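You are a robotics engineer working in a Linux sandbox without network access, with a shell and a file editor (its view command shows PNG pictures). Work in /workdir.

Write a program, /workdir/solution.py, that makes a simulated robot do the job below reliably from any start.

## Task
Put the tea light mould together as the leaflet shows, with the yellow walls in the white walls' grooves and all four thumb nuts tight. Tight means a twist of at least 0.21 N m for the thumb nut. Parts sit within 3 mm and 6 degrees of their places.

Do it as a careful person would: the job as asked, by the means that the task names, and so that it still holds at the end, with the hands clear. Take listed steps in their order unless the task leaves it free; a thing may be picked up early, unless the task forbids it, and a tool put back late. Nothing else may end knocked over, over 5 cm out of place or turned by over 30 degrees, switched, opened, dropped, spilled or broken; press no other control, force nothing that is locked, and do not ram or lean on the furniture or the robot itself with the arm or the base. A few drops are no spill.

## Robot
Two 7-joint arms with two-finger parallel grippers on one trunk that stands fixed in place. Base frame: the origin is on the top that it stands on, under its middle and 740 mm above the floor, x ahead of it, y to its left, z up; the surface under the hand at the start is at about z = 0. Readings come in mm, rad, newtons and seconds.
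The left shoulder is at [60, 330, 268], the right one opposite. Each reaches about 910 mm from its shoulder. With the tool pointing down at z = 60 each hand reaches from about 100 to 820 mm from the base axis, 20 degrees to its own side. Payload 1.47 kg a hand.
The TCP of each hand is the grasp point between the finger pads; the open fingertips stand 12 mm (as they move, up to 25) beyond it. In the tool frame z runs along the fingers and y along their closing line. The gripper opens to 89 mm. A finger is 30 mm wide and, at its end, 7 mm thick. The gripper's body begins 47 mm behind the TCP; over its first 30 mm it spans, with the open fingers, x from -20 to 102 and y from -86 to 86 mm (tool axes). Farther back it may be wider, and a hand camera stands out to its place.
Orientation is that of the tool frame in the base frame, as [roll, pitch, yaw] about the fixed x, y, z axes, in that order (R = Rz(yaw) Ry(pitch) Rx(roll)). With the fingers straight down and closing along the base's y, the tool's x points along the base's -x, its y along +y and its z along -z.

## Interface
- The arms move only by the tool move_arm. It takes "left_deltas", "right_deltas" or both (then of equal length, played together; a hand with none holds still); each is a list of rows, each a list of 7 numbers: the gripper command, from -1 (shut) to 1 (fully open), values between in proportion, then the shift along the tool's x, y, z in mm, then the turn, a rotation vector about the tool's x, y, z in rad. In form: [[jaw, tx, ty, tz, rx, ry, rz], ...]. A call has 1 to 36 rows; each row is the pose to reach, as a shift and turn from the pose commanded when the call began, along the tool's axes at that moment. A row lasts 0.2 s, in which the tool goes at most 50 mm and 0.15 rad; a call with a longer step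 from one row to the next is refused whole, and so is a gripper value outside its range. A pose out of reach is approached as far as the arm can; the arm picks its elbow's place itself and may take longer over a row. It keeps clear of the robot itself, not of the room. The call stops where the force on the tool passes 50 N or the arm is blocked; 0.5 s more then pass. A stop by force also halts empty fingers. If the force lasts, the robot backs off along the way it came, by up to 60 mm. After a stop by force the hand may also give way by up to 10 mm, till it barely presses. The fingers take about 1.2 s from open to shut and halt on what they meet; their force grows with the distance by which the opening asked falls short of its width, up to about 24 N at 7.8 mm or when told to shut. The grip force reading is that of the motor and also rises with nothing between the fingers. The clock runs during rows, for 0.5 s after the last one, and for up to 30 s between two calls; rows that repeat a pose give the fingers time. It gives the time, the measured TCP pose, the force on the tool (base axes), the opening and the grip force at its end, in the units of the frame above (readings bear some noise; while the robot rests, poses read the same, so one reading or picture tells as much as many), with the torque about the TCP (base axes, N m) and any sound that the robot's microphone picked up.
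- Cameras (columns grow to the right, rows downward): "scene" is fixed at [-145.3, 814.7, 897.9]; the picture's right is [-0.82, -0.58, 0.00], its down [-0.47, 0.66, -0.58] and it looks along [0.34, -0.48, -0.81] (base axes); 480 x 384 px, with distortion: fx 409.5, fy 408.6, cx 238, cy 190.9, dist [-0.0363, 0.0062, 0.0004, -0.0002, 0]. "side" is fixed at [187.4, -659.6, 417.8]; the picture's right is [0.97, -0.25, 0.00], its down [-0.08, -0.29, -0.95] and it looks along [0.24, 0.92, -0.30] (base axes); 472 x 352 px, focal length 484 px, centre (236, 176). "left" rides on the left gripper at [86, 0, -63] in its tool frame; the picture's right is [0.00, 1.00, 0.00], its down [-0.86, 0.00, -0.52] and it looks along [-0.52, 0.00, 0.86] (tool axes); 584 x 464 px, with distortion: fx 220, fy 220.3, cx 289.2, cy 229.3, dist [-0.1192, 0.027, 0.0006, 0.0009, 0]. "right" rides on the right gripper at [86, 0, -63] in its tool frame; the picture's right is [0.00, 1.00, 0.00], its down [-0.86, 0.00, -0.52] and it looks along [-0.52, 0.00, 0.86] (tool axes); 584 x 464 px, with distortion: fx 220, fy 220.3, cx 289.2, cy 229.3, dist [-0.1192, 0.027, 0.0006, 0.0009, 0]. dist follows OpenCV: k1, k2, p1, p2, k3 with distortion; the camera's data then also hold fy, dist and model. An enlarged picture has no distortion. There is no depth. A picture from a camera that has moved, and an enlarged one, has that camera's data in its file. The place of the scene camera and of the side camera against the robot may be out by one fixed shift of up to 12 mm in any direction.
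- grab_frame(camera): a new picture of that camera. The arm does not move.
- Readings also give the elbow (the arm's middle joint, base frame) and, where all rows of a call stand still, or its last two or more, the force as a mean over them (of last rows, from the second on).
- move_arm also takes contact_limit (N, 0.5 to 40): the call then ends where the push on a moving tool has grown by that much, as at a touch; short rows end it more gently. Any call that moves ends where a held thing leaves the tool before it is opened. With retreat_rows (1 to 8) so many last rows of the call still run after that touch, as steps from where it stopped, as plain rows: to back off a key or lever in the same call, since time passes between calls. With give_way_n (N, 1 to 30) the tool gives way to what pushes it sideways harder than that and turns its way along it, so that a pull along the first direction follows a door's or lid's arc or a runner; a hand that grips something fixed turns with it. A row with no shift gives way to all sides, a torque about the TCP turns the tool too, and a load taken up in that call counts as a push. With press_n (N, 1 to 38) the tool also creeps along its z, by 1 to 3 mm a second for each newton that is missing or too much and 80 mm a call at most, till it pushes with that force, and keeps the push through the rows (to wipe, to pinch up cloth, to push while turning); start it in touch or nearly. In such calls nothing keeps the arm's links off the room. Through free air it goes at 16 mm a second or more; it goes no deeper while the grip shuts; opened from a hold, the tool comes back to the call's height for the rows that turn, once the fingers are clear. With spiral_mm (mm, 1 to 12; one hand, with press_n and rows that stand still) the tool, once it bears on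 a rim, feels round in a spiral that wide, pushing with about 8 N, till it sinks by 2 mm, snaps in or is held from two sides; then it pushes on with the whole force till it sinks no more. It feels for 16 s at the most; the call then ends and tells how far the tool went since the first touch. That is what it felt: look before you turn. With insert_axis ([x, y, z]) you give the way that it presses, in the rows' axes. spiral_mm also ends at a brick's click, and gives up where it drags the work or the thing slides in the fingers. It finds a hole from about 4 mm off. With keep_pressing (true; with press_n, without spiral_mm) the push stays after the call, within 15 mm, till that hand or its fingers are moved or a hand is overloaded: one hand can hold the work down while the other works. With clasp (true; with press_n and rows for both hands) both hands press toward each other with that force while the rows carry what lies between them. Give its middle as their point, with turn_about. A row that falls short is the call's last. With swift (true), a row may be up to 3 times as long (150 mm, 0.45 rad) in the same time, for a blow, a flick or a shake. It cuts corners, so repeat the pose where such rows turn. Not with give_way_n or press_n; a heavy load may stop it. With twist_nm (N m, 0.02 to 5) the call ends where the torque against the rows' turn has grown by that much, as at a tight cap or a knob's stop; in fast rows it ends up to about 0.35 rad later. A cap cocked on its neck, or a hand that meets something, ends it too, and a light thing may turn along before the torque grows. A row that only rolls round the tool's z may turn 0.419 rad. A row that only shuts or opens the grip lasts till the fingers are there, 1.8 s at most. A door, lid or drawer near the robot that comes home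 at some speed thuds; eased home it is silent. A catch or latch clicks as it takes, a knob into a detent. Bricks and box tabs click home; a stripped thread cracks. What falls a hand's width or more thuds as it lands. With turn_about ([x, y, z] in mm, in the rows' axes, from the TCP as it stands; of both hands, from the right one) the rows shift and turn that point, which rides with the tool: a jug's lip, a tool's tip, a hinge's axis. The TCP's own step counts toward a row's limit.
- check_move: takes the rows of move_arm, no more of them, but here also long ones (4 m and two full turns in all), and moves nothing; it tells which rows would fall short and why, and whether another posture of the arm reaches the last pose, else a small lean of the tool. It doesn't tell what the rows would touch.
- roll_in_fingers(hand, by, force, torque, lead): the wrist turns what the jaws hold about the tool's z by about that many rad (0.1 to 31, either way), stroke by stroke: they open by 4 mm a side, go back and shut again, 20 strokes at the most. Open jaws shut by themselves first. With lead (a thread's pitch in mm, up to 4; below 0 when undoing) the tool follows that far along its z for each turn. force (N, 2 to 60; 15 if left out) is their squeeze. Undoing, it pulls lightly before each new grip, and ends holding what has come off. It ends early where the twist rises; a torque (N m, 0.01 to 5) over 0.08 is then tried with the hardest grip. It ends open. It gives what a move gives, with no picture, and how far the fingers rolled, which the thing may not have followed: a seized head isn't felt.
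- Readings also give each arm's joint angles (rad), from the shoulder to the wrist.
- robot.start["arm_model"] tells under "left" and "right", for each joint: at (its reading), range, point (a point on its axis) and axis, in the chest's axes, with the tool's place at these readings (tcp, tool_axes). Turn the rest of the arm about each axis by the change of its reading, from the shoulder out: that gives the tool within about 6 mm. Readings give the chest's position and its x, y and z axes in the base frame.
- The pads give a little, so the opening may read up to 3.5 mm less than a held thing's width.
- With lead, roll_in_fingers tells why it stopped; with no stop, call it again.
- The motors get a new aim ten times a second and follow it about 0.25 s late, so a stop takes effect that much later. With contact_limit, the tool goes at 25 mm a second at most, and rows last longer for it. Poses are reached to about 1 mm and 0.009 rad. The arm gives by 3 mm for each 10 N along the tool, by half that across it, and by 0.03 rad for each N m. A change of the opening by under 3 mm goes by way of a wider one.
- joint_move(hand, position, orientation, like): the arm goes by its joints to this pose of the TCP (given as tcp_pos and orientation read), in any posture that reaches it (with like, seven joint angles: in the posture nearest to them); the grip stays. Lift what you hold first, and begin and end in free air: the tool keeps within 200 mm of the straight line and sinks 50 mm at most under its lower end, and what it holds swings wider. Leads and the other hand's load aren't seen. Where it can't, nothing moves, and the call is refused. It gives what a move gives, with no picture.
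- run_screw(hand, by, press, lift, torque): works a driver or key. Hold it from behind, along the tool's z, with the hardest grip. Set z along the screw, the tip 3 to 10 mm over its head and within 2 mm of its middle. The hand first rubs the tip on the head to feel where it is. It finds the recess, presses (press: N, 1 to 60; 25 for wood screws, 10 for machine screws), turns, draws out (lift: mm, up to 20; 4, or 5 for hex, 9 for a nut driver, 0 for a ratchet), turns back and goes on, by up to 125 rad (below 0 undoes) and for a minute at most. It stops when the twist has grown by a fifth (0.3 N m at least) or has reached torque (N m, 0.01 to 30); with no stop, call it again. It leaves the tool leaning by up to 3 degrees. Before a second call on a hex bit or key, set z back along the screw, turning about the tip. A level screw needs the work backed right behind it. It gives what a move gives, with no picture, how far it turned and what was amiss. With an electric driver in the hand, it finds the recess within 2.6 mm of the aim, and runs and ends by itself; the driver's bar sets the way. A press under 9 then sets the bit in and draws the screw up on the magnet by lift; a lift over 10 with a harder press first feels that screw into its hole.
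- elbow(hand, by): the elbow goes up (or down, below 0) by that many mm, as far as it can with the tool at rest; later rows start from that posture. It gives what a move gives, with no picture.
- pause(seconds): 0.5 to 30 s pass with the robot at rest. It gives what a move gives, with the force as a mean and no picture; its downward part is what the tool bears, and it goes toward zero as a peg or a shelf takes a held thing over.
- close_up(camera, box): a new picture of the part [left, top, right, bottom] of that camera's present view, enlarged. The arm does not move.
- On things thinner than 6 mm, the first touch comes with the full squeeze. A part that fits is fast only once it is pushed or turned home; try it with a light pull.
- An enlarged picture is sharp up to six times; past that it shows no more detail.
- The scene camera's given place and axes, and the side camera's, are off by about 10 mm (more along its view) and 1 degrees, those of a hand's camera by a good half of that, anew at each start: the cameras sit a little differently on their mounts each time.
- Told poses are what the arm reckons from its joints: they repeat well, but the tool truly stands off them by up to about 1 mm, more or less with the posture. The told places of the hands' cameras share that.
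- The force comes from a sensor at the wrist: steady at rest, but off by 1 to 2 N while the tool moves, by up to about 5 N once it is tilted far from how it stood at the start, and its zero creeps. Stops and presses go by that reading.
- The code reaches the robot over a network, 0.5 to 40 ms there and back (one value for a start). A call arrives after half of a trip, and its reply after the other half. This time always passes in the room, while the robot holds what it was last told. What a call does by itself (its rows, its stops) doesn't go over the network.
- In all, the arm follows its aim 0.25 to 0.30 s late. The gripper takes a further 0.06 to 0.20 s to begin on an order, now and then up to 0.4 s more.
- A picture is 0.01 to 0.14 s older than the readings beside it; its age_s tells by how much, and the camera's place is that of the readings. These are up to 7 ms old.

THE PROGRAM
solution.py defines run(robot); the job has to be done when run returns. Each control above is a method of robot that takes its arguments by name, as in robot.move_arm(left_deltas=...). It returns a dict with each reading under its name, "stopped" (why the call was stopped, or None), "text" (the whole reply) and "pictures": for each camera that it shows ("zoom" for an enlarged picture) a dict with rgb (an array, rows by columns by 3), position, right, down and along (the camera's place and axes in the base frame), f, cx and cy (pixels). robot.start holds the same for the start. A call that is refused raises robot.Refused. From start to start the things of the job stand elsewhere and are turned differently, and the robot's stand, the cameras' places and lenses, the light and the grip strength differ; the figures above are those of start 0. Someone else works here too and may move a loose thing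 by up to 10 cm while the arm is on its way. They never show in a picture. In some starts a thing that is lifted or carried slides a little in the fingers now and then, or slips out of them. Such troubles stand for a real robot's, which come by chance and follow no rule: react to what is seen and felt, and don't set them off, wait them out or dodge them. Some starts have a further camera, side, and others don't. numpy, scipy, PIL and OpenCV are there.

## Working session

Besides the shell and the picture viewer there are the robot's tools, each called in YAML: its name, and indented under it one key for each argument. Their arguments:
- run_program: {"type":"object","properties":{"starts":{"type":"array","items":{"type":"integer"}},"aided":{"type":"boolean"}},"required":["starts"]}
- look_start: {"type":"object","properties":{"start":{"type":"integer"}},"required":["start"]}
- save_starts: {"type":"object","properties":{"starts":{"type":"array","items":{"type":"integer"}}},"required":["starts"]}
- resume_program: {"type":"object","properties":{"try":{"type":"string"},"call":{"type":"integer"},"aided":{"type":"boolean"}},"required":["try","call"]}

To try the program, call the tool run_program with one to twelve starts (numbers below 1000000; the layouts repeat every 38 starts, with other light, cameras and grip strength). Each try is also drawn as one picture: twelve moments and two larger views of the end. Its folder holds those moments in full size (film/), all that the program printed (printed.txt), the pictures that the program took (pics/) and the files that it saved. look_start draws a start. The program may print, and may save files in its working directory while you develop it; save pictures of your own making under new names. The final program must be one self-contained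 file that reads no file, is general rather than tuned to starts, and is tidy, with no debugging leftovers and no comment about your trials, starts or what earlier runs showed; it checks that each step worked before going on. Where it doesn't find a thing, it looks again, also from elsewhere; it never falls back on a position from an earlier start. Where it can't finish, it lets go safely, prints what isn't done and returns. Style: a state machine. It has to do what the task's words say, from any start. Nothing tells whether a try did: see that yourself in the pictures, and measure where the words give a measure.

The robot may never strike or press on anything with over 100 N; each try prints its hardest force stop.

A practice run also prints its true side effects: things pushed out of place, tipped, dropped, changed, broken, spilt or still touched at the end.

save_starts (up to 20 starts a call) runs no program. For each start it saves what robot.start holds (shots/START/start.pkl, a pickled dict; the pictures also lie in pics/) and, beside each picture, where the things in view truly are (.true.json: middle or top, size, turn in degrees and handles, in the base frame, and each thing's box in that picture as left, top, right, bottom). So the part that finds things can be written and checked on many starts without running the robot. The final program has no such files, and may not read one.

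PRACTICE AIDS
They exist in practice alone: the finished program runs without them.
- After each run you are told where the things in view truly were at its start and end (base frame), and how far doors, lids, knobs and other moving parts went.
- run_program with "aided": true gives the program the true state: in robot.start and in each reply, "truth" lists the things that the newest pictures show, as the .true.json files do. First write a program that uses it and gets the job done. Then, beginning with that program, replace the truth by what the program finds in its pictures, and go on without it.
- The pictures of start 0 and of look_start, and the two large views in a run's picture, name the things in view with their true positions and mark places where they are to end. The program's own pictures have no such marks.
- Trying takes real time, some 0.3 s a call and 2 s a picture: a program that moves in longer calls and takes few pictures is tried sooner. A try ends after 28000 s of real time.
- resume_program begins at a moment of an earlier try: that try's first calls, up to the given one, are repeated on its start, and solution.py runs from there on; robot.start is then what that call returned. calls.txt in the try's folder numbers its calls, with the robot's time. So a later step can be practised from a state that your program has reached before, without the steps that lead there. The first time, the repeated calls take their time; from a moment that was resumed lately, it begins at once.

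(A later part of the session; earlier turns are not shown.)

```bash
cd /workdir && cat src/c_vision.py
```

```text
# ----------------------------------------------------------------------------
# Pictures
# ----------------------------------------------------------------------------

def ramp(values, low, high):
    return np.clip((values - low) / (high - low), 0, 1)


def log_colour(rgb):
    """Redness, blueness (both against green) and brightness; exposure changes only the last."""
    logs = np.log(rgb + 6.0)
    return np.dstack([logs[..., 0] - logs[..., 1], logs[..., 2] - logs[..., 1], logs.mean(axis=2)])


def table_colour(rgb):
    colour = log_colour(cv2.GaussianBlur(rgb.astype(np.float32), (0, 0), 1.5)).reshape(-1, 3)
    green = (colour[:, 0] < -0.08) & (colour[:, 1] < -0.08) & (colour[:, 1] > -0.45)
    return np.median(colour[green] if green.any() else colour, axis=0)


def camera_pose(picture):
    axes = np.column_stack([picture["right"], picture["down"], picture["along"]])
    return frame(Rotation.from_matrix(axes).as_matrix(), picture["position"])


class Lens:
    def __init__(self, picture):
        self.size = np.array(picture["rgb"].shape[1::-1])
        self.focal = np.array([picture["f"], picture.get("fy", picture["f"])])
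        self.centre = np.array([picture["cx"], picture["cy"]]) - 0.5
        self.distortion = picture.get("dist")

    def pixels(self, points):
        """Where points of the camera frame appear."""
        flat = points[..., :2] / np.maximum(points[..., 2:], 1.0)
        if self.distortion is not None:
            k1, k2, p1, p2, _ = self.distortion
            x, y = flat[..., 0], flat[..., 1]
            r2 = x * x + y * y
            radial = 1 + k1 * r2 + k2 * r2 * r2
            flat = np.stack([x * radial + 2 * p1 * x * y + p2 * (r2 + 2 * x * x),
                             y * radial + p1 * (r2 + 2 * y * y) + 2 * p2 * x * y], axis=-1)
        return flat * self.focal + self.centre

    def shows(self, points, border=2):
        pixels = self.pixels(points)
        return (points[..., 2] > 20) & ((pixels > border) & (pixels < self.size - 1 - border)).all(axis=-1)


def sample(image, pixels):
    pixels = np.clip(pixels, -1e4, 1e4).astype(np.float32)
    return cv2.remap(image, pixels[..., 0], pixels[..., 1], cv2.INTER_LINEAR, borderMode=cv2.BORDER_REPLICATE)


class View(Lens):
    """A picture from a hand's camera, with the pose and opening of that hand."""

    def __init__(self, picture, hand):
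        super().__init__(picture)
        self.hand = hand
        self.tool = frame(camera_pose(picture)[:3, :3] @ hand.told_mount[:3, :3].T, hand.tool[:3, 3])
        self.fingers = gripper(round(hand.opening), False)
        self.rgb = cv2.GaussianBlur(picture["rgb"].astype(np.float32), (0, 0), 0.7)
        self._tints = {}

    @property
    def camera(self):
        return self.tool @ self.hand.mount

    def blockers(self, things, margin=1.5):
        return [(self.fingers, self.tool, 2.0 if self.hand.calibrated else 7.0)] + [(*t, margin) for t in things]

    def sees(self, points, things):
        camera = self.camera
        seen = self.shows(apply(inverse(camera), points))
        for shape, pose, margin in self.blockers(things):
            seen[seen] = ~shape.hides(pose, camera[:3, 3], points[seen], margin)
        return seen

    def values(self, image, points):
        return sample(image, self.pixels(apply(inverse(self.camera), points))[None])[0]

    def colour(self):
        return (log_colour(cv2.GaussianBlur(self.rgb, (0, 0), 0.6)) - self.hand.table_colour).astype(np.float32)

    def tint(self, which):
        """How well each pixel agrees with the tint, from 0 to 1."""
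        if which not in self._tints:
            red, blue, light = cv2.split(self.colour)
            grey = ramp(red, 0.05, 0.12) * ramp(red, 0.42, 0.32) * ramp(blue, -0.08, 0.0) * ramp(blue, 0.42, 0.3)
            self._tints[which] = {
                BLUE: lambda: ramp(blue, 0.25, 0.42) * ramp(red, 0.25, 0.1),
                PINK: lambda: ramp(red, 0.36, 0.56) * ramp(blue, 0.0, 0.2),
                YELLOW: lambda: ramp(blue, -0.3, -0.6),
                PALE: lambda: grey * ramp(light, -0.5, -0.1),
                METAL: lambda: grey * ramp(light, -0.7, -0.3),
                DARK: lambda: ramp(light, -0.05, -0.35) * ramp(red + blue, 0.05, 0.17) * ramp(blue, 0.45, 0.3),
                NOT_TABLE: lambda: np.maximum(ramp(np.hypot(red, blue), 0.1, 0.2), ramp(light, 0.55, 0.8)),
                HOLE: lambda: light * 3,
            }[which]().astype(np.float32)
        return self._tints[which]


# ----------------------------------------------------------------------------
# Fitting a shape to the edges in pictures
# ----------------------------------------------------------------------------

class EdgeMatches:
    """For each visible edge point of a shape, the few likeliest picture edges across it."""

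    def __init__(self, view, shape, camera, pose, things, reach, only):
        points, tangents, outward, tints, outline = shape.visible_edges(
            pose, camera[:3, 3], view.blockers(things))
        seen_as = inverse(camera) @ pose
        keep = view.shows(apply(seen_as, points), 4)
        if only is not None:
            keep &= (tints == only) & outline
        self.view, self.points, self.count = view, points[keep], int(keep.sum())
        if not self.count:
            return
        tints, self.outline = tints[keep], outline[keep]
        self.tints = tints
        self.pixels = view.pixels(apply(seen_as, self.points))
        along = unit(view.pixels(apply(seen_as, self.points + 0.1 * tangents[keep])) - self.pixels)
        self.across = np.c_[along[:, 1], -along[:, 0]]
        outside = view.pixels(apply(seen_as, self.points + 0.1 * outward[keep])) - self.pixels
        self.across *= np.where(np.sum(self.across * outside, axis=1) < 0, -1, 1)[:, None]
        self.scale = view.focal[0] / apply(seen_as, self.points)[:, 2]
        self._find_edges(along, tints, reach)

    def _find_edges(self, along, tints, reach, choices=4, flank=3):
        span = int(min(reach * self.scale.max(), 120)) + flank + 3
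        steps = np.arange(-span, span + 1.0)
        grid = self.pixels[:, None] + steps[None, :, None] * self.across[:, None]
        slides = [k * along[:, None] for k in (-2, -1, 0, 1, 2)]
        profile = np.mean([sample(self.view.rgb, grid + slide) for slide in slides], axis=0)
        slope = np.linalg.norm(np.gradient(profile, axis=1), axis=2)
        contrast = slope / (profile.mean(axis=2) + 25)
        tinted = np.zeros(slope.shape)
        for tint in set(tints):
            tinted[tints == tint] = sample(self.view.tint(tint), grid[tints == tint])
        inner, outer = np.roll(tinted, flank, axis=1), np.roll(tinted, -flank, axis=1)
        agrees = np.where(self.outline[:, None], np.maximum(inner - outer, 0.45 * np.minimum(inner, outer)),
                          0.7 * np.minimum(inner, outer))
        agrees = np.where((tints == HOLE)[:, None], inner - outer, agrees)
        before, after = np.roll(slope, 1, axis=1), np.roll(slope, -1, axis=1)
        usable = (slope > before) & (slope >= after) & (abs(steps) <= span - flank)
        usable &= ((grid > 1) & (grid < self.view.size - 2)).all(axis=2)
        weight = usable * (0.08 + 0.92 * np.clip(agrees, 0, 1)) * contrast ** 2 / (contrast ** 2 + 0.022 ** 2)
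        where = steps + 0.5 * (before - after) / np.minimum(before - 2 * slope + after, -1e-6)
        best = np.argsort(-weight, axis=1)[:, :choices]
        self.weights = np.take_along_axis(weight, best, axis=1)
        self.offsets = np.take_along_axis(where, best, axis=1) / self.scale[:, None]

    def moved(self, camera, pose):
        """How far each point has moved across its edge under other poses, in mm."""
        pixels = self.view.pixels(apply(inverse(camera) @ pose, self.points))
        return np.sum((pixels - self.pixels) * self.across, axis=1) / self.scale


class Fit:
    """Finds the parameters with which `model(parameters, view)` -> (camera, pose) explains the edges.

    `spread` is how far each parameter is expected to be off, and `reach` how far (mm) an edge may be.
    """

    def __init__(self, views, shape, model, spread, reach, things=(), only=None, explore=True):
        self.spread = np.asarray(spread, float)
        self.parameters = np.zeros(len(spread))
        self.support, self.score, self.count = 0.0, 0.0, 0
        self.doubt = self.spread
        for stage in range(3):
            self.matches = [EdgeMatches(v, shape, *model(self.parameters, v), things, reach, only) for v in views]
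            self.matches = [m for m in self.matches if m.count]
            if sum(m.count for m in self.matches) < 10:
                return
            self._improve(model, reach, explore and stage < 2 and reach > 1.5)
            reach = max(reach / 3, 1.0)

    def _improve(self, model, reach, explore):
        offsets = np.vstack([m.offsets for m in self.matches])
        weights = np.vstack([m.weights for m in self.matches])
        finest = np.maximum(0.3, 0.7 / np.concatenate([m.scale for m in self.matches]))[:, None]
        probes = np.diag(self.spread) * 0.01
        slopes = np.array([np.concatenate([m.moved(*model(self.parameters + probe, m.view)) for m in self.matches])
                           for probe in probes]).T / 0.01
        start, step = self.parameters / self.spread, np.zeros(len(self.spread))

        def agreement(steps, width):
            misses = offsets - (steps @ slopes.T)[..., None]
            return weights * np.exp(-0.5 * (misses / np.maximum(width, finest)) ** 2), misses

        widths = [reach / 2, reach / 3, reach / 5, reach / 8]
        if explore:
            rng = np.random.default_rng(0)
            size = min(1.0, reach / np.abs(slopes).mean(axis=0).max() / 2)
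            for shrink in (1.0, 0.5, 0.25):
                trials = step + size * shrink * np.vstack([0 * step, rng.normal(size=(300, len(step)))])
                scores = agreement(trials, reach * shrink / 5)[0].max(axis=2).mean(axis=1)
                step = trials[np.argmax(scores - 0.004 * np.sum((start + trials) ** 2, axis=1))]
            widths = [reach / 10]
        rows = np.arange(len(offsets))
        for width in 2 * widths[:1] + widths + 4 * [0.0]:
            fits, misses = agreement(step, width)
            best = fits.argmax(axis=1)
            trust = fits[rows, best] / (1.5 * finest[:, 0]) ** 2
            normal = slopes.T @ (slopes * trust[:, None]) + np.eye(len(step))
            step = step + np.linalg.solve(normal, slopes.T @ (trust * misses[rows, best]) - start - step)
        self.parameters = self.parameters + step * self.spread
        self.doubt = np.sqrt(np.diag(np.linalg.inv(normal))) * self.spread
        found = agreement(step, 1.7 * finest)[0].max(axis=1)
        telling = np.concatenate([m.outline for m in self.matches])
        self.count, self.score = int(telling.sum()), float(found.mean())
        self.support = float(np.mean(found[telling] > 0.15)) if self.count else 0.0


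def fit_pose(views, shape, pose, spread, reach, things=(), axes=None, only=None):
    """Refines a pose; `spread` is for shifts and turns about `axes` (the base's if left out)."""
    pivot = frame(None if axes is None else axes[:3, :3], pose[:3, 3])
    rest = inverse(pivot) @ pose
    fit = Fit(views, shape, lambda x, view: (view.camera, pivot @ nudge(x) @ rest), spread, reach, things, only)
    fit.pose = pivot @ nudge(fit.parameters) @ rest
    return fit


def tint_share(views, shape, pose, tint, things=()):
    """How much of the shape's middle shows the tint, and how much of it is in sight at all."""
    middle = shape.ball[0]
    inner = shape.skin[::max(1, len(shape.skin) // 40)] - middle
    points = apply(pose, middle + np.vstack([0.75 * inner, 0.5 * inner]))
    shares, sight = [], 0.0
    for view in views:
        seen = view.sees(points, things)
        if seen.any():
            shares.append(view.values(view.tint(tint), points[seen]))
            sight = max(sight, seen.mean())
    return (float(np.concatenate(shares).mean()), sight) if shares else (0.0, 0.0)


# ----------------------------------------------------------------------------
# Searching the table for a flat outline at a known height
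# ----------------------------------------------------------------------------

NO_EDGE = (0.3, 0.0, 0.3)       # the edge tensor that is assumed where no camera sees the table


class Pattern:
    """Points that should show a tint, points that should not, and edge points with their normals."""

    def __init__(self, tint, height, inside, outside, edges, normals, yaws):
        self.tint, self.height, self.yaws = tint, height, yaws
        self.inside, self.outside, self.edges, self.normals = map(np.array, (inside, outside, edges, normals))

    @classmethod
    def of_outline(cls, outline, tint, height):
        ahead = np.roll(outline, -1, axis=0)
        edges, normals = [], []
        for a, b in zip(outline, ahead):
            count = 1 if len(outline) > 4 else int(np.clip(np.linalg.norm(b - a) / 7, 4, 9))
            edges += [a + (b - a) * part for part in (np.arange(count) + 0.5) / count]
            normals += [unit(np.array([b[1] - a[1], a[0] - b[0]]))] * count
        edges, normals = np.array(edges), np.array(normals)
        extent = outline.max(axis=0)
        inside = edges * (1 - np.minimum(5, 0.45 * extent) / extent)
        turns = 1 if len(outline) > 4 else int(np.clip(extent[0], 30, 90))
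        return cls(tint, height, inside, edges + 6 * normals, edges, normals, np.arange(turns) * math.pi / turns)


class TopMap:
    """The pictures of several views, laid over each other on a level plane."""

    def __init__(self, views, height, tint, things, area, cell=2.0):
        self.corner, self.cell = np.array(area[0], float), cell
        counts = (np.ceil((np.array(area[1]) - self.corner) / cell / 3) * 3).astype(int)
        x, y = np.meshgrid(*(self.corner[k] + cell * np.arange(counts[k]) for k in (0, 1)))
        plane = np.dstack([x, y, np.full(x.shape, height)])
        coarse = plane[1::3, 1::3]
        total, self.fill, self.tensor = np.zeros(x.shape), np.zeros(x.shape), np.zeros((*x.shape, 3))
        for view in views:
            seen = view.sees(coarse.reshape(-1, 3), things).reshape(coarse.shape[:2])
            points = apply(inverse(view.camera), plane)
            steepness = (view.camera[2, 3] - height) / np.linalg.norm(points, axis=2)
            weight = np.kron(seen, np.ones((3, 3))) * steepness ** 4
            pixels = view.pixels(points)
            rgb = sample(view.rgb, pixels)
            gx, gy = (cv2.Sobel(rgb, -1, *order) / (8 * (rgb.mean(axis=2, keepdims=True) + 25))
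                      for order in ((1, 0), (0, 1)))
            tensor = np.dstack([(gx * gx).sum(axis=2), (gx * gy).sum(axis=2), (gy * gy).sum(axis=2)])
            tensor /= tensor[..., :1] + tensor[..., 2:] + 0.07 ** 2
            self.tensor += tensor * weight[..., None]
            self.fill += sample(view.tint(tint), pixels) * weight
            total += weight
        self.seen = total > 0.02
        self.fill = np.where(self.seen, self.fill / np.maximum(total, 1e-6), 0.5)
        self.tensor = np.where(self.seen[..., None], self.tensor / np.maximum(total, 1e-6)[..., None], NO_EDGE)

    def matches(self, pattern, limit, spacing):
        """The best placings of the pattern, as upright poses at height zero."""
        pad = int(np.linalg.norm(pattern.outside, axis=1).max() / self.cell) + 2
        fill = np.pad(self.fill, pad, constant_values=0.5)
        tensor = np.dstack([np.pad(self.tensor[..., k], pad, constant_values=v) for k, v in enumerate(NO_EDGE)])
        width, fill, tensor = fill.shape[1], fill.ravel(), tensor.reshape(-1, 3)
        tinted = cv2.dilate((self.seen & (self.fill > 0.6)).astype(np.uint8), np.ones((5, 5)))
        centres = np.flatnonzero(np.pad(tinted, pad))
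        found = []
        for yaw in pattern.yaws:
            turn = upright(0, 0, 0, yaw)[:2, :2].T
            inner, outer, edges = (np.rint(points @ turn / self.cell).astype(int) @ (1, width)
                                   for points in (pattern.inside, pattern.outside, pattern.edges))
            spots = centres[fill[centres[:, None] + inner[::4]].mean(axis=1) > 0.5]
            spots = spots[fill[spots[:, None] + outer[::3]].mean(axis=1) < 0.85]
            inside, outside = (fill[spots[:, None] + offsets].mean(axis=1) for offsets in (inner, outer))
            likely = (inside > 0.55) & (outside < 0.8)
            spots, score = spots[likely], (inside * (1 - 0.7 * outside))[likely]
            nx, ny = (pattern.normals @ turn).T
            score *= np.einsum("ijk,jk->i", tensor[spots[:, None] + edges], np.c_[nx * nx, 2 * nx * ny, ny * ny])
            score /= len(edges)
            places = (np.c_[spots % width, spots // width] - pad) * self.cell + self.corner
            found.append(np.c_[places, np.full(len(spots), yaw), score][score > 0.12])
        found, poses = np.vstack(found), []
        while len(found) and len(poses) < limit:
            x, y, yaw, _ = found[found[:, 3].argmax()]
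            poses.append(upright(x, y, 0, yaw))
            local = (found[:, :2] - (x, y)) @ poses[-1][:2, :2]
            found = found[(np.abs(local) > spacing).any(axis=1)]
        return poses
```

```bash
cd /workdir && cat src/d_world.py src/e_hand.py
```

```text
# ----------------------------------------------------------------------------
# What is where
# ----------------------------------------------------------------------------

TABLE_AREA = ((-80, -720), (760, 900))
LYING = (4, 4, 0.4, 0.002, 0.002, 0.04)


class Part:
    def __init__(self, kind, pose):
        self.kind, self.pose = kind, pose
        self.seat = None        # index into kind.seats, once it is on the mould
        self.on_plate = None    # its pose in the plate's frame there
        self.failures = 0


class World:
    def __init__(self, hands):
        self.robot_parts = [(TRUNK, np.eye(4))] + [(ARM_BASE, shift(*h.shoulder[:2])) for h in hands]
        self.scenery = []
        self.rest = []
        self.plate = None
        self.parts = []

    def things(self, *without):
        """Every known shape with its pose, but for the given parts or PLATE."""
        things = self.robot_parts + self.scenery + self.rest
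        if self.plate is not None and PLATE not in without:
            things.append((PLATE, self.plate))
        return things + [(p.kind.shape, p.pose) for p in self.parts if p not in without]

    def clearance(self, movers, without=(), enough=20.0):
        things = self.things(*without)
        return min(separation(*mover, *thing, enough) for mover in movers for thing in things)

    def loose(self, kind=None):
        return [p for p in self.parts if p.seat is None and kind in (None, p.kind)]

    def open_seats(self, kind):
        taken = [p.seat for p in self.parts if p.kind is kind]
        return [i for i in range(len(kind.seats)) if i not in taken]

    def missing(self, kind):
        return len(kind.seats) - sum(p.kind is kind for p in self.parts)

    def move_plate(self, pose):
        if self.plate is not None and abs(wrap(yaw_of(pose) - yaw_of(self.plate))) > math.pi / 2:
            pose = pose @ upright(0, 0, 0, math.pi)
        self.plate = pose
        for part in self.parts:
            if part.seat is not None:
                part.pose = pose @ part.on_plate

    def nearest_views(self, views, pose, count=2):
        views = [v for v in views if v.sees(pose[None, :3, 3] + UP * 60, []).all()] or views
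        return sorted(views, key=lambda v: gap(v.camera, pose))[:count]

    def find_plate(self, views):
        things = self.robot_parts + self.scenery
        pattern = Pattern.of_outline(rectangle(232, 112), BLUE, MAT_TOP)
        if any(p.kind is LONG_WALL and p.seat is not None for p in self.parts):
            pattern = Pattern.of_outline(rectangle(250, 140), NOT_TABLE, PLATE_TOP)
        for pose in TopMap(views, pattern.height, pattern.tint, things, TABLE_AREA, 3.0).matches(pattern, 3, 40):
            on_it = [(p.kind.shape, pose @ p.on_plate) for p in self.parts if p.seat is not None]
            nearest = self.nearest_views(views, pose, 1)
            fit = fit_pose(nearest, PLATE, pose, (4, 4, 8, 0.005, 0.005, 0.03), 10, things + on_it, only=BLUE)
            if fit.support > 0.5 and fit.count > 60:
                self.move_plate(upright(*fit.pose[:2, 3], 0, yaw_of(fit.pose)))
                return True
        return False

    def find_scenery(self, views):
        """The standing leaflets and the clock face, which the hands have to keep clear of."""
        self.scenery = []
        foot = np.linspace(-200, 200, 15)
        ends = [(x, y) for x in (-6, 0, 6, 12) for y in (-226, 226)]
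        leaflet = Pattern(PALE, 0.0, [(8, y) for y in foot], [(-8, y) for y in foot] + ends,
                          [(0, y) for y in foot], [(-1, 0)] * len(foot), np.arange(-24, 25) * 0.02)
        clock = Pattern.of_outline(polygon(110, 32), NOT_TABLE, 52.0)
        for shape, pattern, spacing in ((LEAFLET, leaflet, (12, 25)), (CLOCK, clock, 30)):
            top = TopMap(views, pattern.height, pattern.tint, self.things(), TABLE_AREA, 3.0)
            fits = [fit_pose(self.nearest_views(views, pose), shape, pose, (6, 12, 1, 0.003, 0.003, 0.015), 20,
                             self.things()) for pose in top.matches(pattern, 14 if shape is LEAFLET else 3, spacing)]
            for fit in sorted(fits, key=lambda f: -f.score * math.sqrt(f.count)):
                new = all(separation(shape, fit.pose, *thing, 1.0) > 0 for thing in self.scenery)
                if new and fit.support > 0.7 and fit.score > 0.45 and fit.count > 25:
                    self.scenery.append((shape, upright(*fit.pose[:2, 3], 0, yaw_of(fit.pose))))

    def find_parts(self, views, kind, area=TABLE_AREA):
        """Adds the missing parts of this kind that the views show."""
        for level in (REST_TOP, 0.0) if kind is BAR else (0.0,):
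            if not self.missing(kind):
                return
            pattern = Pattern.of_outline(kind.outline, kind.tint, level + kind.height)
            top = TopMap(views, pattern.height, kind.tint, self.things(), area)
            found = []
            for pose in top.matches(pattern, self.missing(kind) + 4, (kind.length * 0.6, kind.width * 0.6)):
                pose = pose @ shift(z=level + kind.height / 2)
                fit = self.fit_part(self.nearest_views(views, pose), kind, pose, LYING, 6)
                if fit:
                    found.append(fit)
            for fit in sorted(found, key=lambda f: -f.score * math.sqrt(f.count)):
                if self.missing(kind) and self.clearance([(kind.shape, fit.pose @ shift(z=1))]) > -2:
                    self.parts.append(Part(kind, fit.pose))

    def fit_part(self, views, kind, pose, spread, reach, part=None):
        """The fit of a part near the pose, or None where the pictures do not bear it out."""
        things = self.things(part)
        fit = fit_pose(views, kind.shape, pose, spread, reach, things)
        share, _ = tint_share(views, kind.shape, fit.pose, kind.tint, things)
        if fit.support < 0.6 or fit.count < 14 or share < 0.6:
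            return None
        if kind is LONG_WALL and groove_side(views, fit.pose, things) < 0:
            fit = fit_pose(views, kind.shape, fit.pose @ upright(0, 0, 0, math.pi), spread, 1.5, things)
        fit.pose = upright(*fit.pose[:2, 3], pose[2, 3], yaw_of(fit.pose))
        return fit

    def refresh(self, view):
        """Brings the loose parts near a view up to date; returns those that it shows clearly."""
        shown = []
        for part in self.loose():
            share, sight = tint_share([view], part.kind.shape, part.pose, part.kind.tint, self.things(part))
            if sight < 0.6 or gap(view.tool, part.pose) > 190:
                continue
            fit = self.fit_part([view], part.kind, part.pose, LYING, 9, part)
            if fit:
                part.pose = fit.pose
                shown.append(part)
            elif share < 0.45:
                self.parts.remove(part)
        known = list(self.parts)
        for kind in LEAFLET_ORDER:
            self.find_parts([view], kind, (view.tool[:2, 3] - 260, view.tool[:2, 3] + 260))
        return shown + [part for part in self.parts if part not in known]

    def note_rest(self):
        bars = [p for p in self.loose(BAR) if p.pose[2, 3] > REST_TOP]
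        if len(bars) == 2 and gap(bars[0].pose, bars[1].pose) < 100:
            middle = (bars[0].pose[:2, 3] + bars[1].pose[:2, 3]) / 2
            self.rest = [(BAR_REST, upright(*middle, 0, yaw_of(bars[0].pose)))]


def groove_side(views, pose, things):
    """Positive if the notches in the long wall's top are on its +y side."""
    verdict = 0.0
    for view, x, side in itertools.product(views, (GROOVE_X, -GROOVE_X), (1, -1)):
        points = apply(pose, [(x + dx, side * 7.6, 20.1) for dx in (-3, 0, 3, -13, 14, -18)])
        if view.sees(points, things).all():
            colours = view.values(view.colour, points)
            change = np.abs(colours[:3].mean(axis=0) - np.median(colours[3:], axis=0)) @ (2, 2, 1)
            verdict += side * change * view.focal[0] / np.linalg.norm(points[1] - view.camera[:3, 3])
    return verdict


# ----------------------------------------------------------------------------
# An arm with its gripper and camera
# ----------------------------------------------------------------------------

FINGERS_DOWN = frame(np.diag([1.0, -1.0, -1.0]))
ROW_SHIFT, ROW_TURN, MAX_ROWS = 46.0, 0.138, 36


def tool_pose(x, y, z, yaw, lean=0.0):
    """Fingers down with the camera toward `yaw`; a positive lean swings them toward the camera."""
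    return upright(x, y, z, yaw) @ FINGERS_DOWN @ nudge((0, 0, 0, 0, lean, 0))


def heading(tool):
    """The yaw of a tool pose, taken from its closing line."""
    return math.atan2(tool[0, 1], -tool[1, 1])


def between(a, b, part):
    step = inverse(a) @ b
    return a @ nudge(np.r_[step[:3, 3], turn_of(step)] * part)


def eased(count):
    """Fractions of a way for about that many rows, with half steps at both ends."""
    steps = np.r_[0.5, np.ones(count - 1), 0.5] if count > 1 else np.ones(1)
    return np.cumsum(steps) / steps.sum()


class Hand:
    def __init__(self, robot, name):
        self.robot, self.name = robot, name
        model, picture = robot.start["arm_model"][name], robot.start["pictures"][name]
        self.shoulder = np.add(model["point"][0], robot.start["chest position"])
        self.side = math.copysign(1, self.shoulder[1])
        self.roll_sign = -math.copysign(1, np.dot(model["axis"][6], np.array(model["tool_axes"])[:, 2]))
        self.read(robot.start)
        self.aim = self.tool
        self.jaw = 2 * self.opening / FULL_OPENING - 1
        self.lens = Lens(picture)
        self.told_mount = inverse(self.tool) @ camera_pose(picture)
        self.mount, self.calibrated = self.told_mount, False
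        self.table_colour = table_colour(picture["rgb"])

    def read(self, reply):
        turn = Rotation.from_euler("xyz", reply[self.name + "_orientation"]).as_matrix()
        self.tool = frame(turn, reply[self.name + "_tcp_pos"])
        self.opening = reply[self.name + "_width"]
        self.force = np.array(reply[self.name + "_force"])
        self.torque = np.array(reply[self.name + "_torque"])
        self.joints = reply[self.name + "_joint angles"]

    def set_opening(self, opening):
        """Sets the opening that the next rows ask for."""
        self.jaw = float(np.clip(2 * opening / FULL_OPENING - 1, -1, 1))

    # --- reach ---

    def bearing(self, tool):
        return math.atan2(tool[1, 3] - self.shoulder[1], tool[0, 3] - self.shoulder[0])

    def roll(self, tool):
        """The tool's yaw against the arm's bearing: about the angle of the last joint."""
        return wrap(heading(tool) - self.bearing(tool))

    def present_roll(self):
        joint = self.roll_sign * self.joints[6]
        return joint + wrap(self.roll(self.aim) - joint)

    def stretch_strain(self, tool):
        """0 where the wrist is easy to place, more near the arm's limits, infinite beyond them."""
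        wrist = tool[:3, 3] - WRIST_BACK * tool[:3, 2] - self.shoulder
        along = wrist @ tool[:3, 2]
        stretch = math.hypot(math.sqrt(wrist @ wrist - along ** 2) - WRIST_OFFSET, along)
        if not 100 < stretch < 643 or abs(self.bearing(tool)) > 2.6:
            return math.inf
        to_other_shoulder = np.linalg.norm(wrist[:2] + (0, 2 * self.shoulder[1]))
        return max(0, 160 - stretch) / 8 + max(0, stretch - 560) / 12 + max(0, 240 - to_other_shoulder) / 20

    def strain(self, tool):
        roll = abs(self.roll(tool))
        return self.stretch_strain(tool) + (max(0, roll - 2.5) * 6 if roll < 3.0 else math.inf)

    def sweep(self, start, start_roll, goal, lift=0.0, round_shoulder=False):
        """Poses from start to goal that turn the tool the way round that the last joint allows."""
        ends = [start, goal]
        leans = [upright(0, 0, 0, -heading(t)) @ frame(t[:3, :3]) for t in ends]
        radii = [np.linalg.norm(t[:2, 3] - self.shoulder[:2]) for t in ends]

        def pose_at(part):
            mix = np.array([1 - part, part])
            place = shift(*mix @ [t[:3, 3] for t in ends])
            if round_shoulder:
                bearing = mix @ [self.bearing(t) for t in ends]
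                place[:2, 3] = self.shoulder[:2] + mix @ radii * np.array([math.cos(bearing), math.sin(bearing)])
            place[2, 3] += lift * min(1.0, 4 * part, 4 * (1 - part))
            yaw = self.bearing(place) + mix @ (start_roll, self.roll(goal))
            return place @ upright(0, 0, 0, yaw) @ between(*leans, part)

        parts = np.linspace(0, 1, 41)
        fine = [pose_at(part) for part in parts]
        steps = [inverse(a) @ b for a, b in zip(fine, fine[1:])]
        rows = np.r_[0, np.cumsum([max(np.linalg.norm(s[:3, 3]) / ROW_SHIFT, np.linalg.norm(turn_of(s)) / ROW_TURN,
                                       1e-6) for s in steps])]
        return [pose_at(np.interp(part * rows[-1], rows, parts)) for part in eased(math.ceil(rows[-1]))]

    def rows(self, poses, start=None):
        rows, back, turn = [], inverse(self.aim if start is None else start), np.zeros(3)
        for pose in poses:
            step = back @ pose
            options = [turn_of(step) + k * 2 * math.pi * unit(turn_of(step)) for k in (0, -1, 1)]
            turn = min(options, key=lambda option: np.linalg.norm(option - turn))
            rows.append([self.jaw, *map(float, step[:3, 3]), *map(float, turn)])
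        return rows

    def can_follow(self, poses):
        try:
            reply = self.robot.check_move(**{self.name + "_deltas": self.rows(poses)})
        except self.robot.Refused:
            return False
        return "fall short" not in reply["text"]

    # --- motion ---

    def follow(self, poses, **options):
        """Goes through the poses; returns why the robot stopped, or None."""
        for first in range(0, len(poses), MAX_ROWS):
            leg = poses[first:first + MAX_ROWS]
            reply = self.robot.move_arm(**{self.name + "_deltas": self.rows(leg)}, **options)
            self.update(reply, leg[-1])
            if reply["stopped"]:
                return reply["stopped"]
        return None

    def update(self, reply, asked=None):
        """Keeps `aim`, the pose that the robot was last commanded, in step with the readings."""
        self.read(reply)
        unloaded = self.tool
        if np.linalg.norm(self.force) > 5:
            unloaded = self.tool @ shift(*-(self.force @ self.tool[:3, :3]) * (0.15, 0.15, 0.3))
        miss = None if asked is None or reply["stopped"] else inverse(asked) @ unloaded
        if miss is not None and np.linalg.norm(miss[:3, 3]) < 2.5 and np.linalg.norm(turn_of(miss)) < 0.02:
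            self.aim = between(asked, unloaded, 0.25)
        else:
            self.aim = unloaded

    def line(self, goal, step=ROW_SHIFT, hold=0, **options):
        way = inverse(self.aim) @ goal
        count = math.ceil(max(np.linalg.norm(way[:3, 3]) / step, np.linalg.norm(turn_of(way)) / ROW_TURN, 1e-6))
        return self.follow([between(self.aim, goal, part) for part in eased(count)] + [goal] * hold, **options)

    def grip(self, opening):
        self.set_opening(opening)
        self.follow([self.aim])

    def pause(self, seconds=0.5):
        self.update(self.robot.pause(seconds=seconds), self.aim)

    # --- pictures ---

    def picture(self):
        return View(self.robot.grab_frame(camera=self.name)["pictures"][self.name], self)

    def close_up(self, shape, pose, margin):
        """An enlarged picture of the place where the shape is expected."""
        points = apply(inverse(self.tool @ self.mount) @ pose, shape.skin)
        points = points[self.lens.shows(points)]
        if not len(points):
            return self.picture()
        pixels = self.lens.pixels(points)
        pad = margin * self.lens.focal[0] / np.median(points[:, 2])
        low, high = pixels.min(axis=0) - pad, pixels.max(axis=0) + pad
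        half = np.maximum((high - low) / 2, self.lens.size / 12)
        box = np.r_[np.maximum((low + high) / 2 - half, 0), np.minimum((low + high) / 2 + half, self.lens.size)]
        return View(self.robot.close_up(camera=self.name, box=box.tolist())["pictures"]["zoom"], self)
```

```bash
cd /workdir && cat src/f_plan.py
```

```text
# ----------------------------------------------------------------------------
# Planning: which hand, which hold, which seat, and by which way
# ----------------------------------------------------------------------------

CARRY_HEIGHT = 105.0        # of a carried part's underside: over the studs and nuts
HOVER = 95.0                # how far back from a hold the hand looks before it goes in
LEANS = (0.0, 0.25, -0.25, 0.5, -0.5, 0.75, -0.75)
ROUND_YAWS = np.arange(24) * math.pi / 12


def hold(kind, lean, offset):
    """The tool's pose in the frame of a part that it holds."""
    corner = -7.0 * np.sign(lean)
    height = kind.tip_height - kind.height / 2 + 8.0 * abs(math.sin(lean))
    return tool_pose(offset, 0, height, 0.0, lean) @ shift(-corner, 0, -fingertip(kind.width))


def raised(pose, by):
    return shift(z=by) @ pose


class Station:
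    """A tool pose at which a part is taken or left, with the opening of the fingers there."""

    def __init__(self, tool, opening, cost, seat=None):
        self.tool, self.opening, self.cost, self.seat = tool, opening, cost, seat


class Plan:
    def __init__(self, hand, part, grip, pick, place, cost, plate):
        self.hand, self.part, self.pick, self.place, self.cost = hand, part, pick, place, cost
        self.on_part = inverse(part.pose) @ pick.tool       # the tool in the frame of the lying part
        self.in_hand = inverse(grip)                        # the held part in the tool's frame
        self.target = inverse(plate) @ place.tool @ self.in_hand    # where it goes, in the plate's frame

    def over(self, tool):
        """The tool pose raised so that the held part is at carrying height."""
        underside = apply(tool @ self.in_hand, self.part.kind.shape.corners)[:, 2].min()
        return raised(tool, max(CARRY_HEIGHT - underside, 0.0))


class Planner:
    def __init__(self, world, hands):
        self.world, self.hands = world, hands

    # --- ways ---

    def room(self, tool, opening, load=None, enough=12.0):
        """The clearance of the gripper at a pose, and of its load: (part, pose in the tool's frame)."""
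        movers = [(gripper(round(opening)), tool)]
        if load is None:
            return self.world.clearance(movers, (), enough)
        return self.world.clearance(movers + [(load[0].kind.shape, tool @ load[1])], [load[0]], enough)

    def ways(self, hand, start, start_roll, goal, opening, load=None):
        """Lists of poses from start to goal that stay in reach and clear of everything known."""
        needed = min(self.room(pose, opening, load) for pose in (start, goal)) - 1.0
        for lift, round_shoulder in itertools.product((0.0, 70.0, 170.0), (False, True)):
            poses = hand.sweep(start, start_roll, goal, lift, round_shoulder)
            limit = max(hand.stretch_strain(start), hand.stretch_strain(goal)) + 3
            if all(hand.stretch_strain(p) <= limit and self.room(p, opening, load) >= needed for p in poses):
                yield poses

    def rehearse(self, plan):
        """Whether the arm can go through the whole plan."""
        hand, load = plan.hand, (plan.part, plan.in_hand)
        hover, lifted, over = plan.pick.tool @ shift(z=-HOVER), plan.over(plan.pick.tool), plan.over(plan.place.tool)
        there = hand.sweep(hand.aim, hand.present_roll(), hover, round_shoulder=True)
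        across = next(self.ways(hand, lifted, hand.roll(lifted), over, plan.part.kind.width, load), None)
        if across is None:
            return False
        return hand.can_follow(thinned(there, 12) + [plan.pick.tool, lifted] + thinned(across, 16) + [plan.place.tool])

    def viewpoints(self, hand, plate, roll):
        """A few tool poses at that roll from which the camera has the plate in sight, the best first."""
        away = plate[:2, 3] - hand.shoulder[:2]
        bearing, distance = math.atan2(away[1], away[0]), np.linalg.norm(away)
        rim = apply(plate, np.c_[polygon(1.0, 12) * (125, 70), np.full(12, MAT_TOP)])
        aside, options = upright(0, 0, 0, bearing + roll)[:2, 1] * 55, []
        for back, lean in itertools.product((0, 60, -60, 130, -130, 220), (0.0, 0.35, -0.35)):
            spot = hand.shoulder[:2] + unit(away) * (distance - back) + aside
            tool = tool_pose(*spot, 175, bearing + roll, lean)
            camera, fingers = tool @ hand.mount, gripper(round(hand.opening), False)
            seen = hand.lens.shows(apply(inverse(camera), rim), 15) & ~fingers.hides(tool, camera[:3, 3], rim, 3)
            if hand.strain(tool) < 4 and seen.mean() > 0.5 and self.room(tool, hand.opening, enough=25) >= 25:
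                options.append((hand.strain(tool) + abs(back) / 100 + 2 * abs(lean) - 6 * seen.mean(), tool))
        return [tool for _, tool in sorted(options, key=lambda option: option[0])[:3]]

    # --- holds ---

    def station(self, hand, part, tool, way_out, seat=None):
        """The station at a tool pose, or None if the arm does not reach it or the gripper does not fit."""
        cost = max(hand.strain(tool), hand.strain(way_out)) + 0.15 * abs(hand.roll(tool))
        if cost == math.inf:
            return None
        stations = []
        for play, price in ((16, 0.0), (10, 1.0), (6, 3.0)):
            opening = min(part.kind.width + play, FULL_OPENING)
            shape = gripper(round(opening))
            room = self.world.clearance([(shape, between(tool, way_out, share)) for share in (0, 0.3, 1)], [part], 8.0)
            if room > 0.7:
                stations.append(Station(tool, opening, cost + price + (8.0 - room) ** 2 / 10, seat))
            if room > 5:
                break
        return min(stations, key=lambda s: s.cost, default=None)

    def picks(self, hand, part, grip):
        turns = ROUND_YAWS if part.kind.symmetry is None else part.kind.symmetry
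        tools = [part.pose @ upright(0, 0, 0, turn) @ grip for turn in turns]
        return [s for s in (self.station(hand, part, tool, tool @ shift(z=-HOVER)) for tool in tools) if s]

    def places(self, hand, part, grip):
        kind, stations = part.kind, []
        turns = ROUND_YAWS if kind.symmetry is None else kind.symmetry
        for seat, turn in itertools.product(self.world.open_seats(kind), turns):
            tool = self.world.plate @ kind.seats[seat] @ upright(0, 0, 0, turn) @ grip
            stations.append(self.station(hand, part, tool, raised(tool, 70), seat))
        return [s for s in stations if s]

    @staticmethod
    def grips(kind, upright_only=False):
        """Holds with their price, the plainest first."""
        offsets = (0.0, 30.0, -30.0) if kind is LONG_WALL else (0.0,)
        sides = (0.0, math.pi) if kind.symmetry == (0,) else (0.0,)
        grips = [(7 * abs(lean) ** 0.5 + abs(offset) / 8, upright(0, 0, 0, side) @ hold(kind, lean, offset))
                 for lean, offset, side in itertools.product(LEANS[:1] if upright_only else LEANS, offsets, sides)]
        return sorted(grips, key=lambda grip: grip[0])

    def direct_plans(self, part):
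        """Plans that take the part straight to a seat, the best first."""
        plans = []
        for (price, grip), hand in itertools.product(self.grips(part.kind, part.kind is NUT), self.hands):
            price += 0.0 if hand.calibrated else 3.0
            if len(plans) > 3 and price > min(plan.cost for plan in plans) + 1:
                continue
            picks = self.picks(hand, part, grip)
            plans += self.combine(hand, part, grip, price, picks, self.places(hand, part, grip) if picks else [])
        return plans

    def free_spots(self, part):
        """Open places on the table where both hands work well, the best first."""
        kind, spots = part.kind, []
        ring = np.c_[polygon(kind.length / 2 + 10, 12), np.full(12, 10.0)]
        for x, y in itertools.product(range(180, 500, 30), range(-240, 560, 30)):
            tool = tool_pose(x, y, 30, 0)
            strain = sum(min(hand.stretch_strain(tool), 3.0) for hand in self.hands)
            room = min(shape.depth(pose, ring + (x, y, 0)).min() for shape, pose in self.world.things(part))
            if room > 5:
                spots.append((strain + max(0, 45 - room) / 8 + gap(tool, part.pose) / 800, x, y))
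        return sorted(spots)

    def table_places(self, hand, part, grip, spots):
        stations = []
        for (price, x, y), turn in itertools.product(spots, ROUND_YAWS[::2]):
            tool = upright(x, y, part.kind.height / 2, turn) @ grip
            station = self.station(hand, part, tool, raised(tool, 70))
            if station:
                station.cost += price
                stations.append(station)
        return stations

    def shunt_plans(self, part):
        """Plans that take the part to a better place on the table, to be gripped anew there."""
        plans, spots = [], self.free_spots(part)[:4]
        for (price, grip), hand in itertools.product(self.grips(part.kind), self.hands):
            price += 0.0 if hand.calibrated else 3.0
            if len(plans) > 3 and price > min(plan.cost for plan in plans):
                continue
            picks = self.picks(hand, part, grip)
            plans += self.combine(hand, part, grip, price, picks,
                                  self.table_places(hand, part, grip, spots) if picks else [])
        return plans

    def combine(self, hand, part, grip, price, picks, places):
        plans = []
        for pick, place in itertools.product(picks, places):
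            turning = abs(hand.roll(pick.tool) - hand.roll(place.tool))
            cost = price + pick.cost + place.cost + 0.1 * turning + gap(pick.tool, place.tool) / 1000
            plans.append(Plan(hand, part, grip, pick, place, cost, self.world.plate))
        return plans


def thinned(poses, count):
    return [poses[int(i)] for i in np.linspace(len(poses) - 1, 0, min(count, len(poses)), endpoint=False)[::-1]]
```

```bash
cd /workdir && cat src/g_job.py
```

```text
# ----------------------------------------------------------------------------
# The job, as a state machine: each state is a method that returns the next one
# ----------------------------------------------------------------------------

SURVEY_HEIGHT = 380.0
SURVEY_LINE = (560, 310, 60, -190)
PLATE_SPREAD = (2.5, 2.5, 0.7, 0.002, 0.002, 0.01)
KNOWN_PLATE_SPREAD = (0.6, 0.6, 0.4, 0.001, 0.001, 0.0015)
HELD_SPREAD = (1.0, 0.5, 0.4, 0.004, 0.003, 0.012)      # in the tool's axes
SLID_SPREAD = (7, 1, 5, 0.015, 0.15, 0.015)
THREAD_PITCH = 1.0
MAX_SETBACKS = 4


class Setback(Exception):
    """A step that did not work out."""


class Job:
    def __init__(self, robot):
        self.robot = robot
        self.hands = [Hand(robot, name) for name in ("left", "right")]
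        self.world = World(self.hands)
        self.planner = Planner(self.world, self.hands)
        self.plan = None
        self.holding = False
        self.surveys = 0
        self.setbacks = 0

    def run(self):
        state = self.survey
        while state is not None:
            try:
                state = state()
            except (Setback, self.robot.Refused) as setback:
                print(f"Setback in {state.__name__}: {setback}")
                self.setbacks += 1
                state = self.recover if self.setbacks < MAX_SETBACKS else None

    # --- moving about ---

    def try_travel(self, hand, goal, load=None):
        for poses in self.planner.ways(hand, hand.aim, hand.present_roll(), goal, hand.opening, load):
            if hand.can_follow(thinned(poses, 24)):
                self.move(hand.follow(poses + [goal]))
                return np.linalg.norm(hand.tool[:3, 3] - goal[:3, 3]) < 6
        return False

    def travel(self, hand, goal, load=None):
        """Goes to the goal through free air: directly, or by way of the hand's easiest place."""
        if self.try_travel(hand, goal, load):
            return
        middle = tool_pose(340, 0.75 * hand.shoulder[1], 300, 0.0)
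        if not (self.try_travel(hand, middle, load) and self.try_travel(hand, goal, load)):
            raise Setback("no clear way")

    @staticmethod
    def move(stopped):
        if stopped:
            raise Setback(f"the arm was stopped: {stopped}")

    def park(self, hand):
        goal = tool_pose(190, hand.side * 620, SURVEY_HEIGHT, hand.side * 1.1)
        if gap(hand.aim, goal) > 20:
            if hand.aim[2, 3] < SURVEY_HEIGHT - 130:
                self.move(hand.line(raised(hand.aim, min(100, SURVEY_HEIGHT - 130 - hand.aim[2, 3]))))
            self.travel(hand, goal)

    def make_way_for(self, hand):
        for other in self.hands:
            if other is not hand:
                self.park(other)

    def best(self, plans, tries=12):
        """The cheapest plan that the arm can go through; plans like one that it cannot are put off."""
        for _ in range(min(tries, len(plans))):
            plan = min(plans, key=lambda p: p.cost)
            self.make_way_for(plan.hand)
            if self.planner.rehearse(plan):
                return plan
            plans.remove(plan)
            for other in plans:
                other.cost += 1.5 * (other.pick is plan.pick) + 1.5 * (other.place is plan.place)
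        return None

    def calibrate(self, hand, far_views=()):
        """Finds how the hand's camera really sits, from pictures of the plate taken all round."""
        world, views = self.world, list(far_views)
        for roll in (-2.1, -0.7, 0.7, 2.1)[::1 if hand.present_roll() < 0 else -1]:
            if any(self.try_travel(hand, tool) for tool in self.planner.viewpoints(hand, world.plate, roll)):
                hand.pause()
                views.append(hand.close_up(PLATE, world.plate, 25))
        things = world.things(PLATE)
        for reach, spread, only in ((24, 1.0, BLUE), (6, 0.7, BLUE), (2, 0.5, None)):
            mount, plate = hand.mount, world.plate
            fit = Fit(views, PLATE, lambda x, view: (view.tool @ mount @ nudge(x[:6]), plate @ nudge(x[6:])),
                      spread * np.array([5, 5, 10, 0.008, 0.008, 0.008, 5, 5, 0.1, 0.001, 0.001, 0.02]),
                      reach, things, only)
            if len(views) < len(far_views) + 2 or fit.support < 0.5:
                raise Setback("the plate was not seen well enough to check the camera")
            hand.mount = mount @ nudge(fit.parameters[:6])
            world.move_plate(plate @ nudge(fit.parameters[6:]))
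        hand.calibrated = True

    # --- states ---

    def survey(self):
        """Looks over the whole table from above."""
        world, hand = self.world, self.hands[0]
        if not self.surveys:
            for each in self.hands:
                self.move(each.line(raised(each.aim, SURVEY_HEIGHT - each.aim[2, 3])))
        self.surveys += 1
        self.make_way_for(hand)
        views = []
        for y in SURVEY_LINE[::1 if hand.aim[1, 3] > np.mean(SURVEY_LINE) else -1]:
            if self.try_travel(hand, tool_pose(300, y, SURVEY_HEIGHT, 0.0, 0.3)):
                hand.pause()
                views.append(hand.picture())
        if not world.scenery:
            world.find_scenery(views)
        if not world.find_plate(views):
            raise Setback("the plate was not found")
        if not hand.calibrated:
            self.calibrate(hand, world.nearest_views(views, world.plate, 3))
            world.find_scenery(views)
        world.parts = [part for part in world.parts if part.seat is not None]
        for kind in LEAFLET_ORDER:
            world.find_parts(views, kind)
        world.note_rest()
        return self.choose

    def choose(self):
        """Picks the next part in the leaflet's order, and how to move it."""
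        world, planner = self.world, self.planner
        kind = next((k for k in LEAFLET_ORDER if world.open_seats(k)), None)
        if kind is None:
            return self.finish
        if not world.loose(kind):
            raise Setback(f"no {kind.name} in sight")
        self.plan = (self.best([plan for part in world.loose(kind) for plan in planner.direct_plans(part)])
                     or self.best([plan for part in world.loose(kind) for plan in planner.shunt_plans(part)]))
        if self.plan is None:
            raise Setback(f"no {kind.name} within reach")
        return self.approach

    def approach(self):
        """Goes to just short of the part and looks whether it is still as planned."""
        plan, world = self.plan, self.world
        hand, part = plan.hand, plan.part
        self.make_way_for(hand)
        if not hand.calibrated:
            self.calibrate(hand)
        hand.set_opening(plan.pick.opening)
        expected = part.pose
        self.travel(hand, expected @ plan.on_part @ shift(z=-HOVER))
        hand.pause()
        if part not in world.refresh(hand.picture()):
            if part in world.parts:
                world.parts.remove(part)
            raise Setback(f"the {part.kind.name} is not where it was")
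        turned = abs(wrap(yaw_of(part.pose) - yaw_of(expected)))
        if gap(part.pose, expected) > 12 or turned > 0.2:
            return self.choose
        return self.grasp

    def grasp(self):
        plan, world = self.plan, self.world
        hand, part, kind = plan.hand, plan.part, plan.part.kind
        tool = part.pose @ plan.on_part
        self.move(hand.line(tool @ shift(z=-45), step=25))
        self.move(hand.line(tool, step=5, hold=1, contact_limit=6))
        fit = world.fit_part([hand.picture()], kind, part.pose, LYING, 3, part)
        if fit is None or gap(fit.pose, part.pose) > 4:
            raise Setback(f"the {kind.name} is no longer between the fingers")
        hand.grip(0)
        if not kind.width - 5 < hand.opening < kind.width + 2.5:
            raise Setback(f"the fingers closed to {hand.opening:.0f} mm on the {kind.name}")
        self.holding = True
        plan.in_hand = plan.in_hand.copy()
        plan.in_hand[[0, 2], 3] = (inverse(hand.tool) @ fit.pose)[[0, 2], 3]
        self.move(hand.line(plan.over(hand.aim), step=20))
        return self.carry

    def carry(self):
        plan = self.plan
        goal = self.goal_tool()
        if plan.part.kind is LONG_WALL and plan.place.seat is not None:
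            goal[:3, 3] += 0.8 * (self.world.plate[:3, 3] - (goal @ plan.in_hand)[:3, 3]) * (1, 1, 0)
        self.travel(plan.hand, plan.over(goal), (plan.part, plan.in_hand))
        return self.set_down if plan.place.seat is None else self.align

    def goal_tool(self, height=0.0):
        """The tool pose that has the held part at that height over its target."""
        return self.world.plate @ shift(z=height) @ self.plan.target @ inverse(self.plan.in_hand)

    def look_at_load(self, plate_spread):
        """Measures the plate and the held part in one picture."""
        plan, world = self.plan, self.world
        hand, part = plan.hand, plan.part
        hand.pause()
        view = hand.close_up(PLATE, world.plate, 15)
        part.pose = view.tool @ plan.in_hand
        things = world.things(part, PLATE)
        fits = [fit_pose([view], part.kind.shape, part.pose, spread, reach, things, view.tool)
                for spread, reach in ((HELD_SPREAD, 3), (SLID_SPREAD, 14))]
        fit = fits[1] if fits[1].score > 1.15 * fits[0].score else fits[0]
        if fit.support < 0.45:
            raise Setback(f"the {part.kind.name} is not seen in the fingers")
        part.pose = fit.pose
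        plan.in_hand = inverse(view.tool) @ fit.pose
        fit = fit_pose([view], PLATE, world.plate, plate_spread, 2 * plate_spread[0] + 1, world.things(PLATE))
        if fit.support < 0.45:
            raise Setback("the plate is not where it was")
        world.move_plate(fit.pose)

    def align(self):
        """Brings the held part to just over the studs, pin or grooves."""
        plan = self.plan
        height = self.entry_height() + 7
        self.look_at_load(PLATE_SPREAD)
        self.move(plan.hand.line(plan.over(self.goal_tool())))
        self.move(plan.hand.line(self.goal_tool(height), step=15))
        self.look_at_load(KNOWN_PLATE_SPREAD)
        self.move(plan.hand.line(self.goal_tool(height - 3)))
        return self.insert

    def entry_height(self):
        kind = self.plan.part.kind
        return kind.entry - (self.plan.target[2, 3] - kind.height / 2)

    def height_over_seat(self):
        plan = self.plan
        return (inverse(self.world.plate) @ plan.hand.tool @ plan.in_hand)[2, 3] - plan.target[2, 3]

    def press(self, force, **options):
        hand = self.plan.hand
        down = (-UP @ hand.aim[:3, :3]).tolist()
        reply = self.robot.move_arm(**{hand.name + "_deltas": hand.rows([hand.aim] * 4)},
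                                    press_n=force, insert_axis=down, **options)
        hand.update(reply)

    def insert(self):
        plan = self.plan
        hand, kind = plan.hand, plan.part.kind
        entry, heights = self.entry_height(), [self.height_over_seat()]
        while heights[-1] > -2:
            heights.append(heights[-1] - (4.0 if 7 < heights[-1] < entry - 4 else 1.5))
        hand.follow([self.goal_tool(h) for h in heights[1:]], contact_limit=6)
        print(kind.name, hand.name, round(self.height_over_seat(), 1), end=" ")
        if kind is NUT:
            return self.tighten
        if self.height_over_seat() > entry - 2.5:
            self.press(10, spiral_mm=4)
            print("spiral", round(self.height_over_seat(), 1), end=" ")
        if self.height_over_seat() > 1.2:
            self.press(14)
            print("press", round(self.height_over_seat(), 1), end=" ")
        if self.height_over_seat() > 2.5:
            raise Setback(f"the {kind.name} stands {self.height_over_seat():.1f} mm proud")
        return self.release

    def tighten(self):
        hand = self.plan.hand
        for _ in range(4):
            reply = self.robot.roll_in_fingers(hand=hand.name, by=31, torque=0.3, lead=THREAD_PITCH)
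            hand.update(reply)
            print("roll", round(self.height_over_seat(), 1), reply["stopped"], end=" ")
            if reply["stopped"]:
                break
        return self.release

    def set_down(self):
        plan = self.plan
        self.move(plan.hand.line(self.goal_tool(12), step=20))
        plan.hand.line(self.goal_tool(-3), step=2, contact_limit=4)
        return self.release

    def release(self):
        plan, world = self.plan, self.world
        hand, part = plan.hand, plan.part
        hand.grip(plan.place.opening)
        self.holding = False
        part.pose = world.plate @ plan.target
        part.seat, part.on_plate = plan.place.seat, plan.target
        self.move(hand.line(raised(hand.aim, 30), step=10))
        self.move(hand.line(raised(hand.aim, 150 - hand.aim[2, 3]), hold=1))
        return self.choose if part.seat is None else self.verify

    def verify(self):
        """Checks by sight that the part has stayed in its seat."""
        plan, world = self.plan, self.world
        part, view = plan.part, plan.hand.close_up(PLATE, self.world.plate, 15)
        fit = fit_pose([view], PLATE, world.plate, PLATE_SPREAD, 6, world.things(PLATE))
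        if fit.support > 0.45:
            world.move_plate(fit.pose)
        fit = fit_pose([view], part.kind.shape, part.pose, (1.5, 1.5, 1.5, 0.02, 0.02, 0.02), 4, world.things(part))
        print("seen", fit.parameters[:3].round(1), round(fit.support, 2))
        return self.choose

    def recover(self):
        if self.plan is None:
            return self.survey
        hand = self.plan.hand
        if self.holding and hand.opening > 5:
            return None
        self.holding = False
        hand.set_opening(self.plan.pick.opening)
        self.move(hand.line(raised(hand.aim, max(0, 150 - hand.aim[2, 3])), step=20))
        return self.survey

    def finish(self):
        for hand in self.hands:
            self.park(hand)
        return None


def run(robot):
    Job(robot).run()
```

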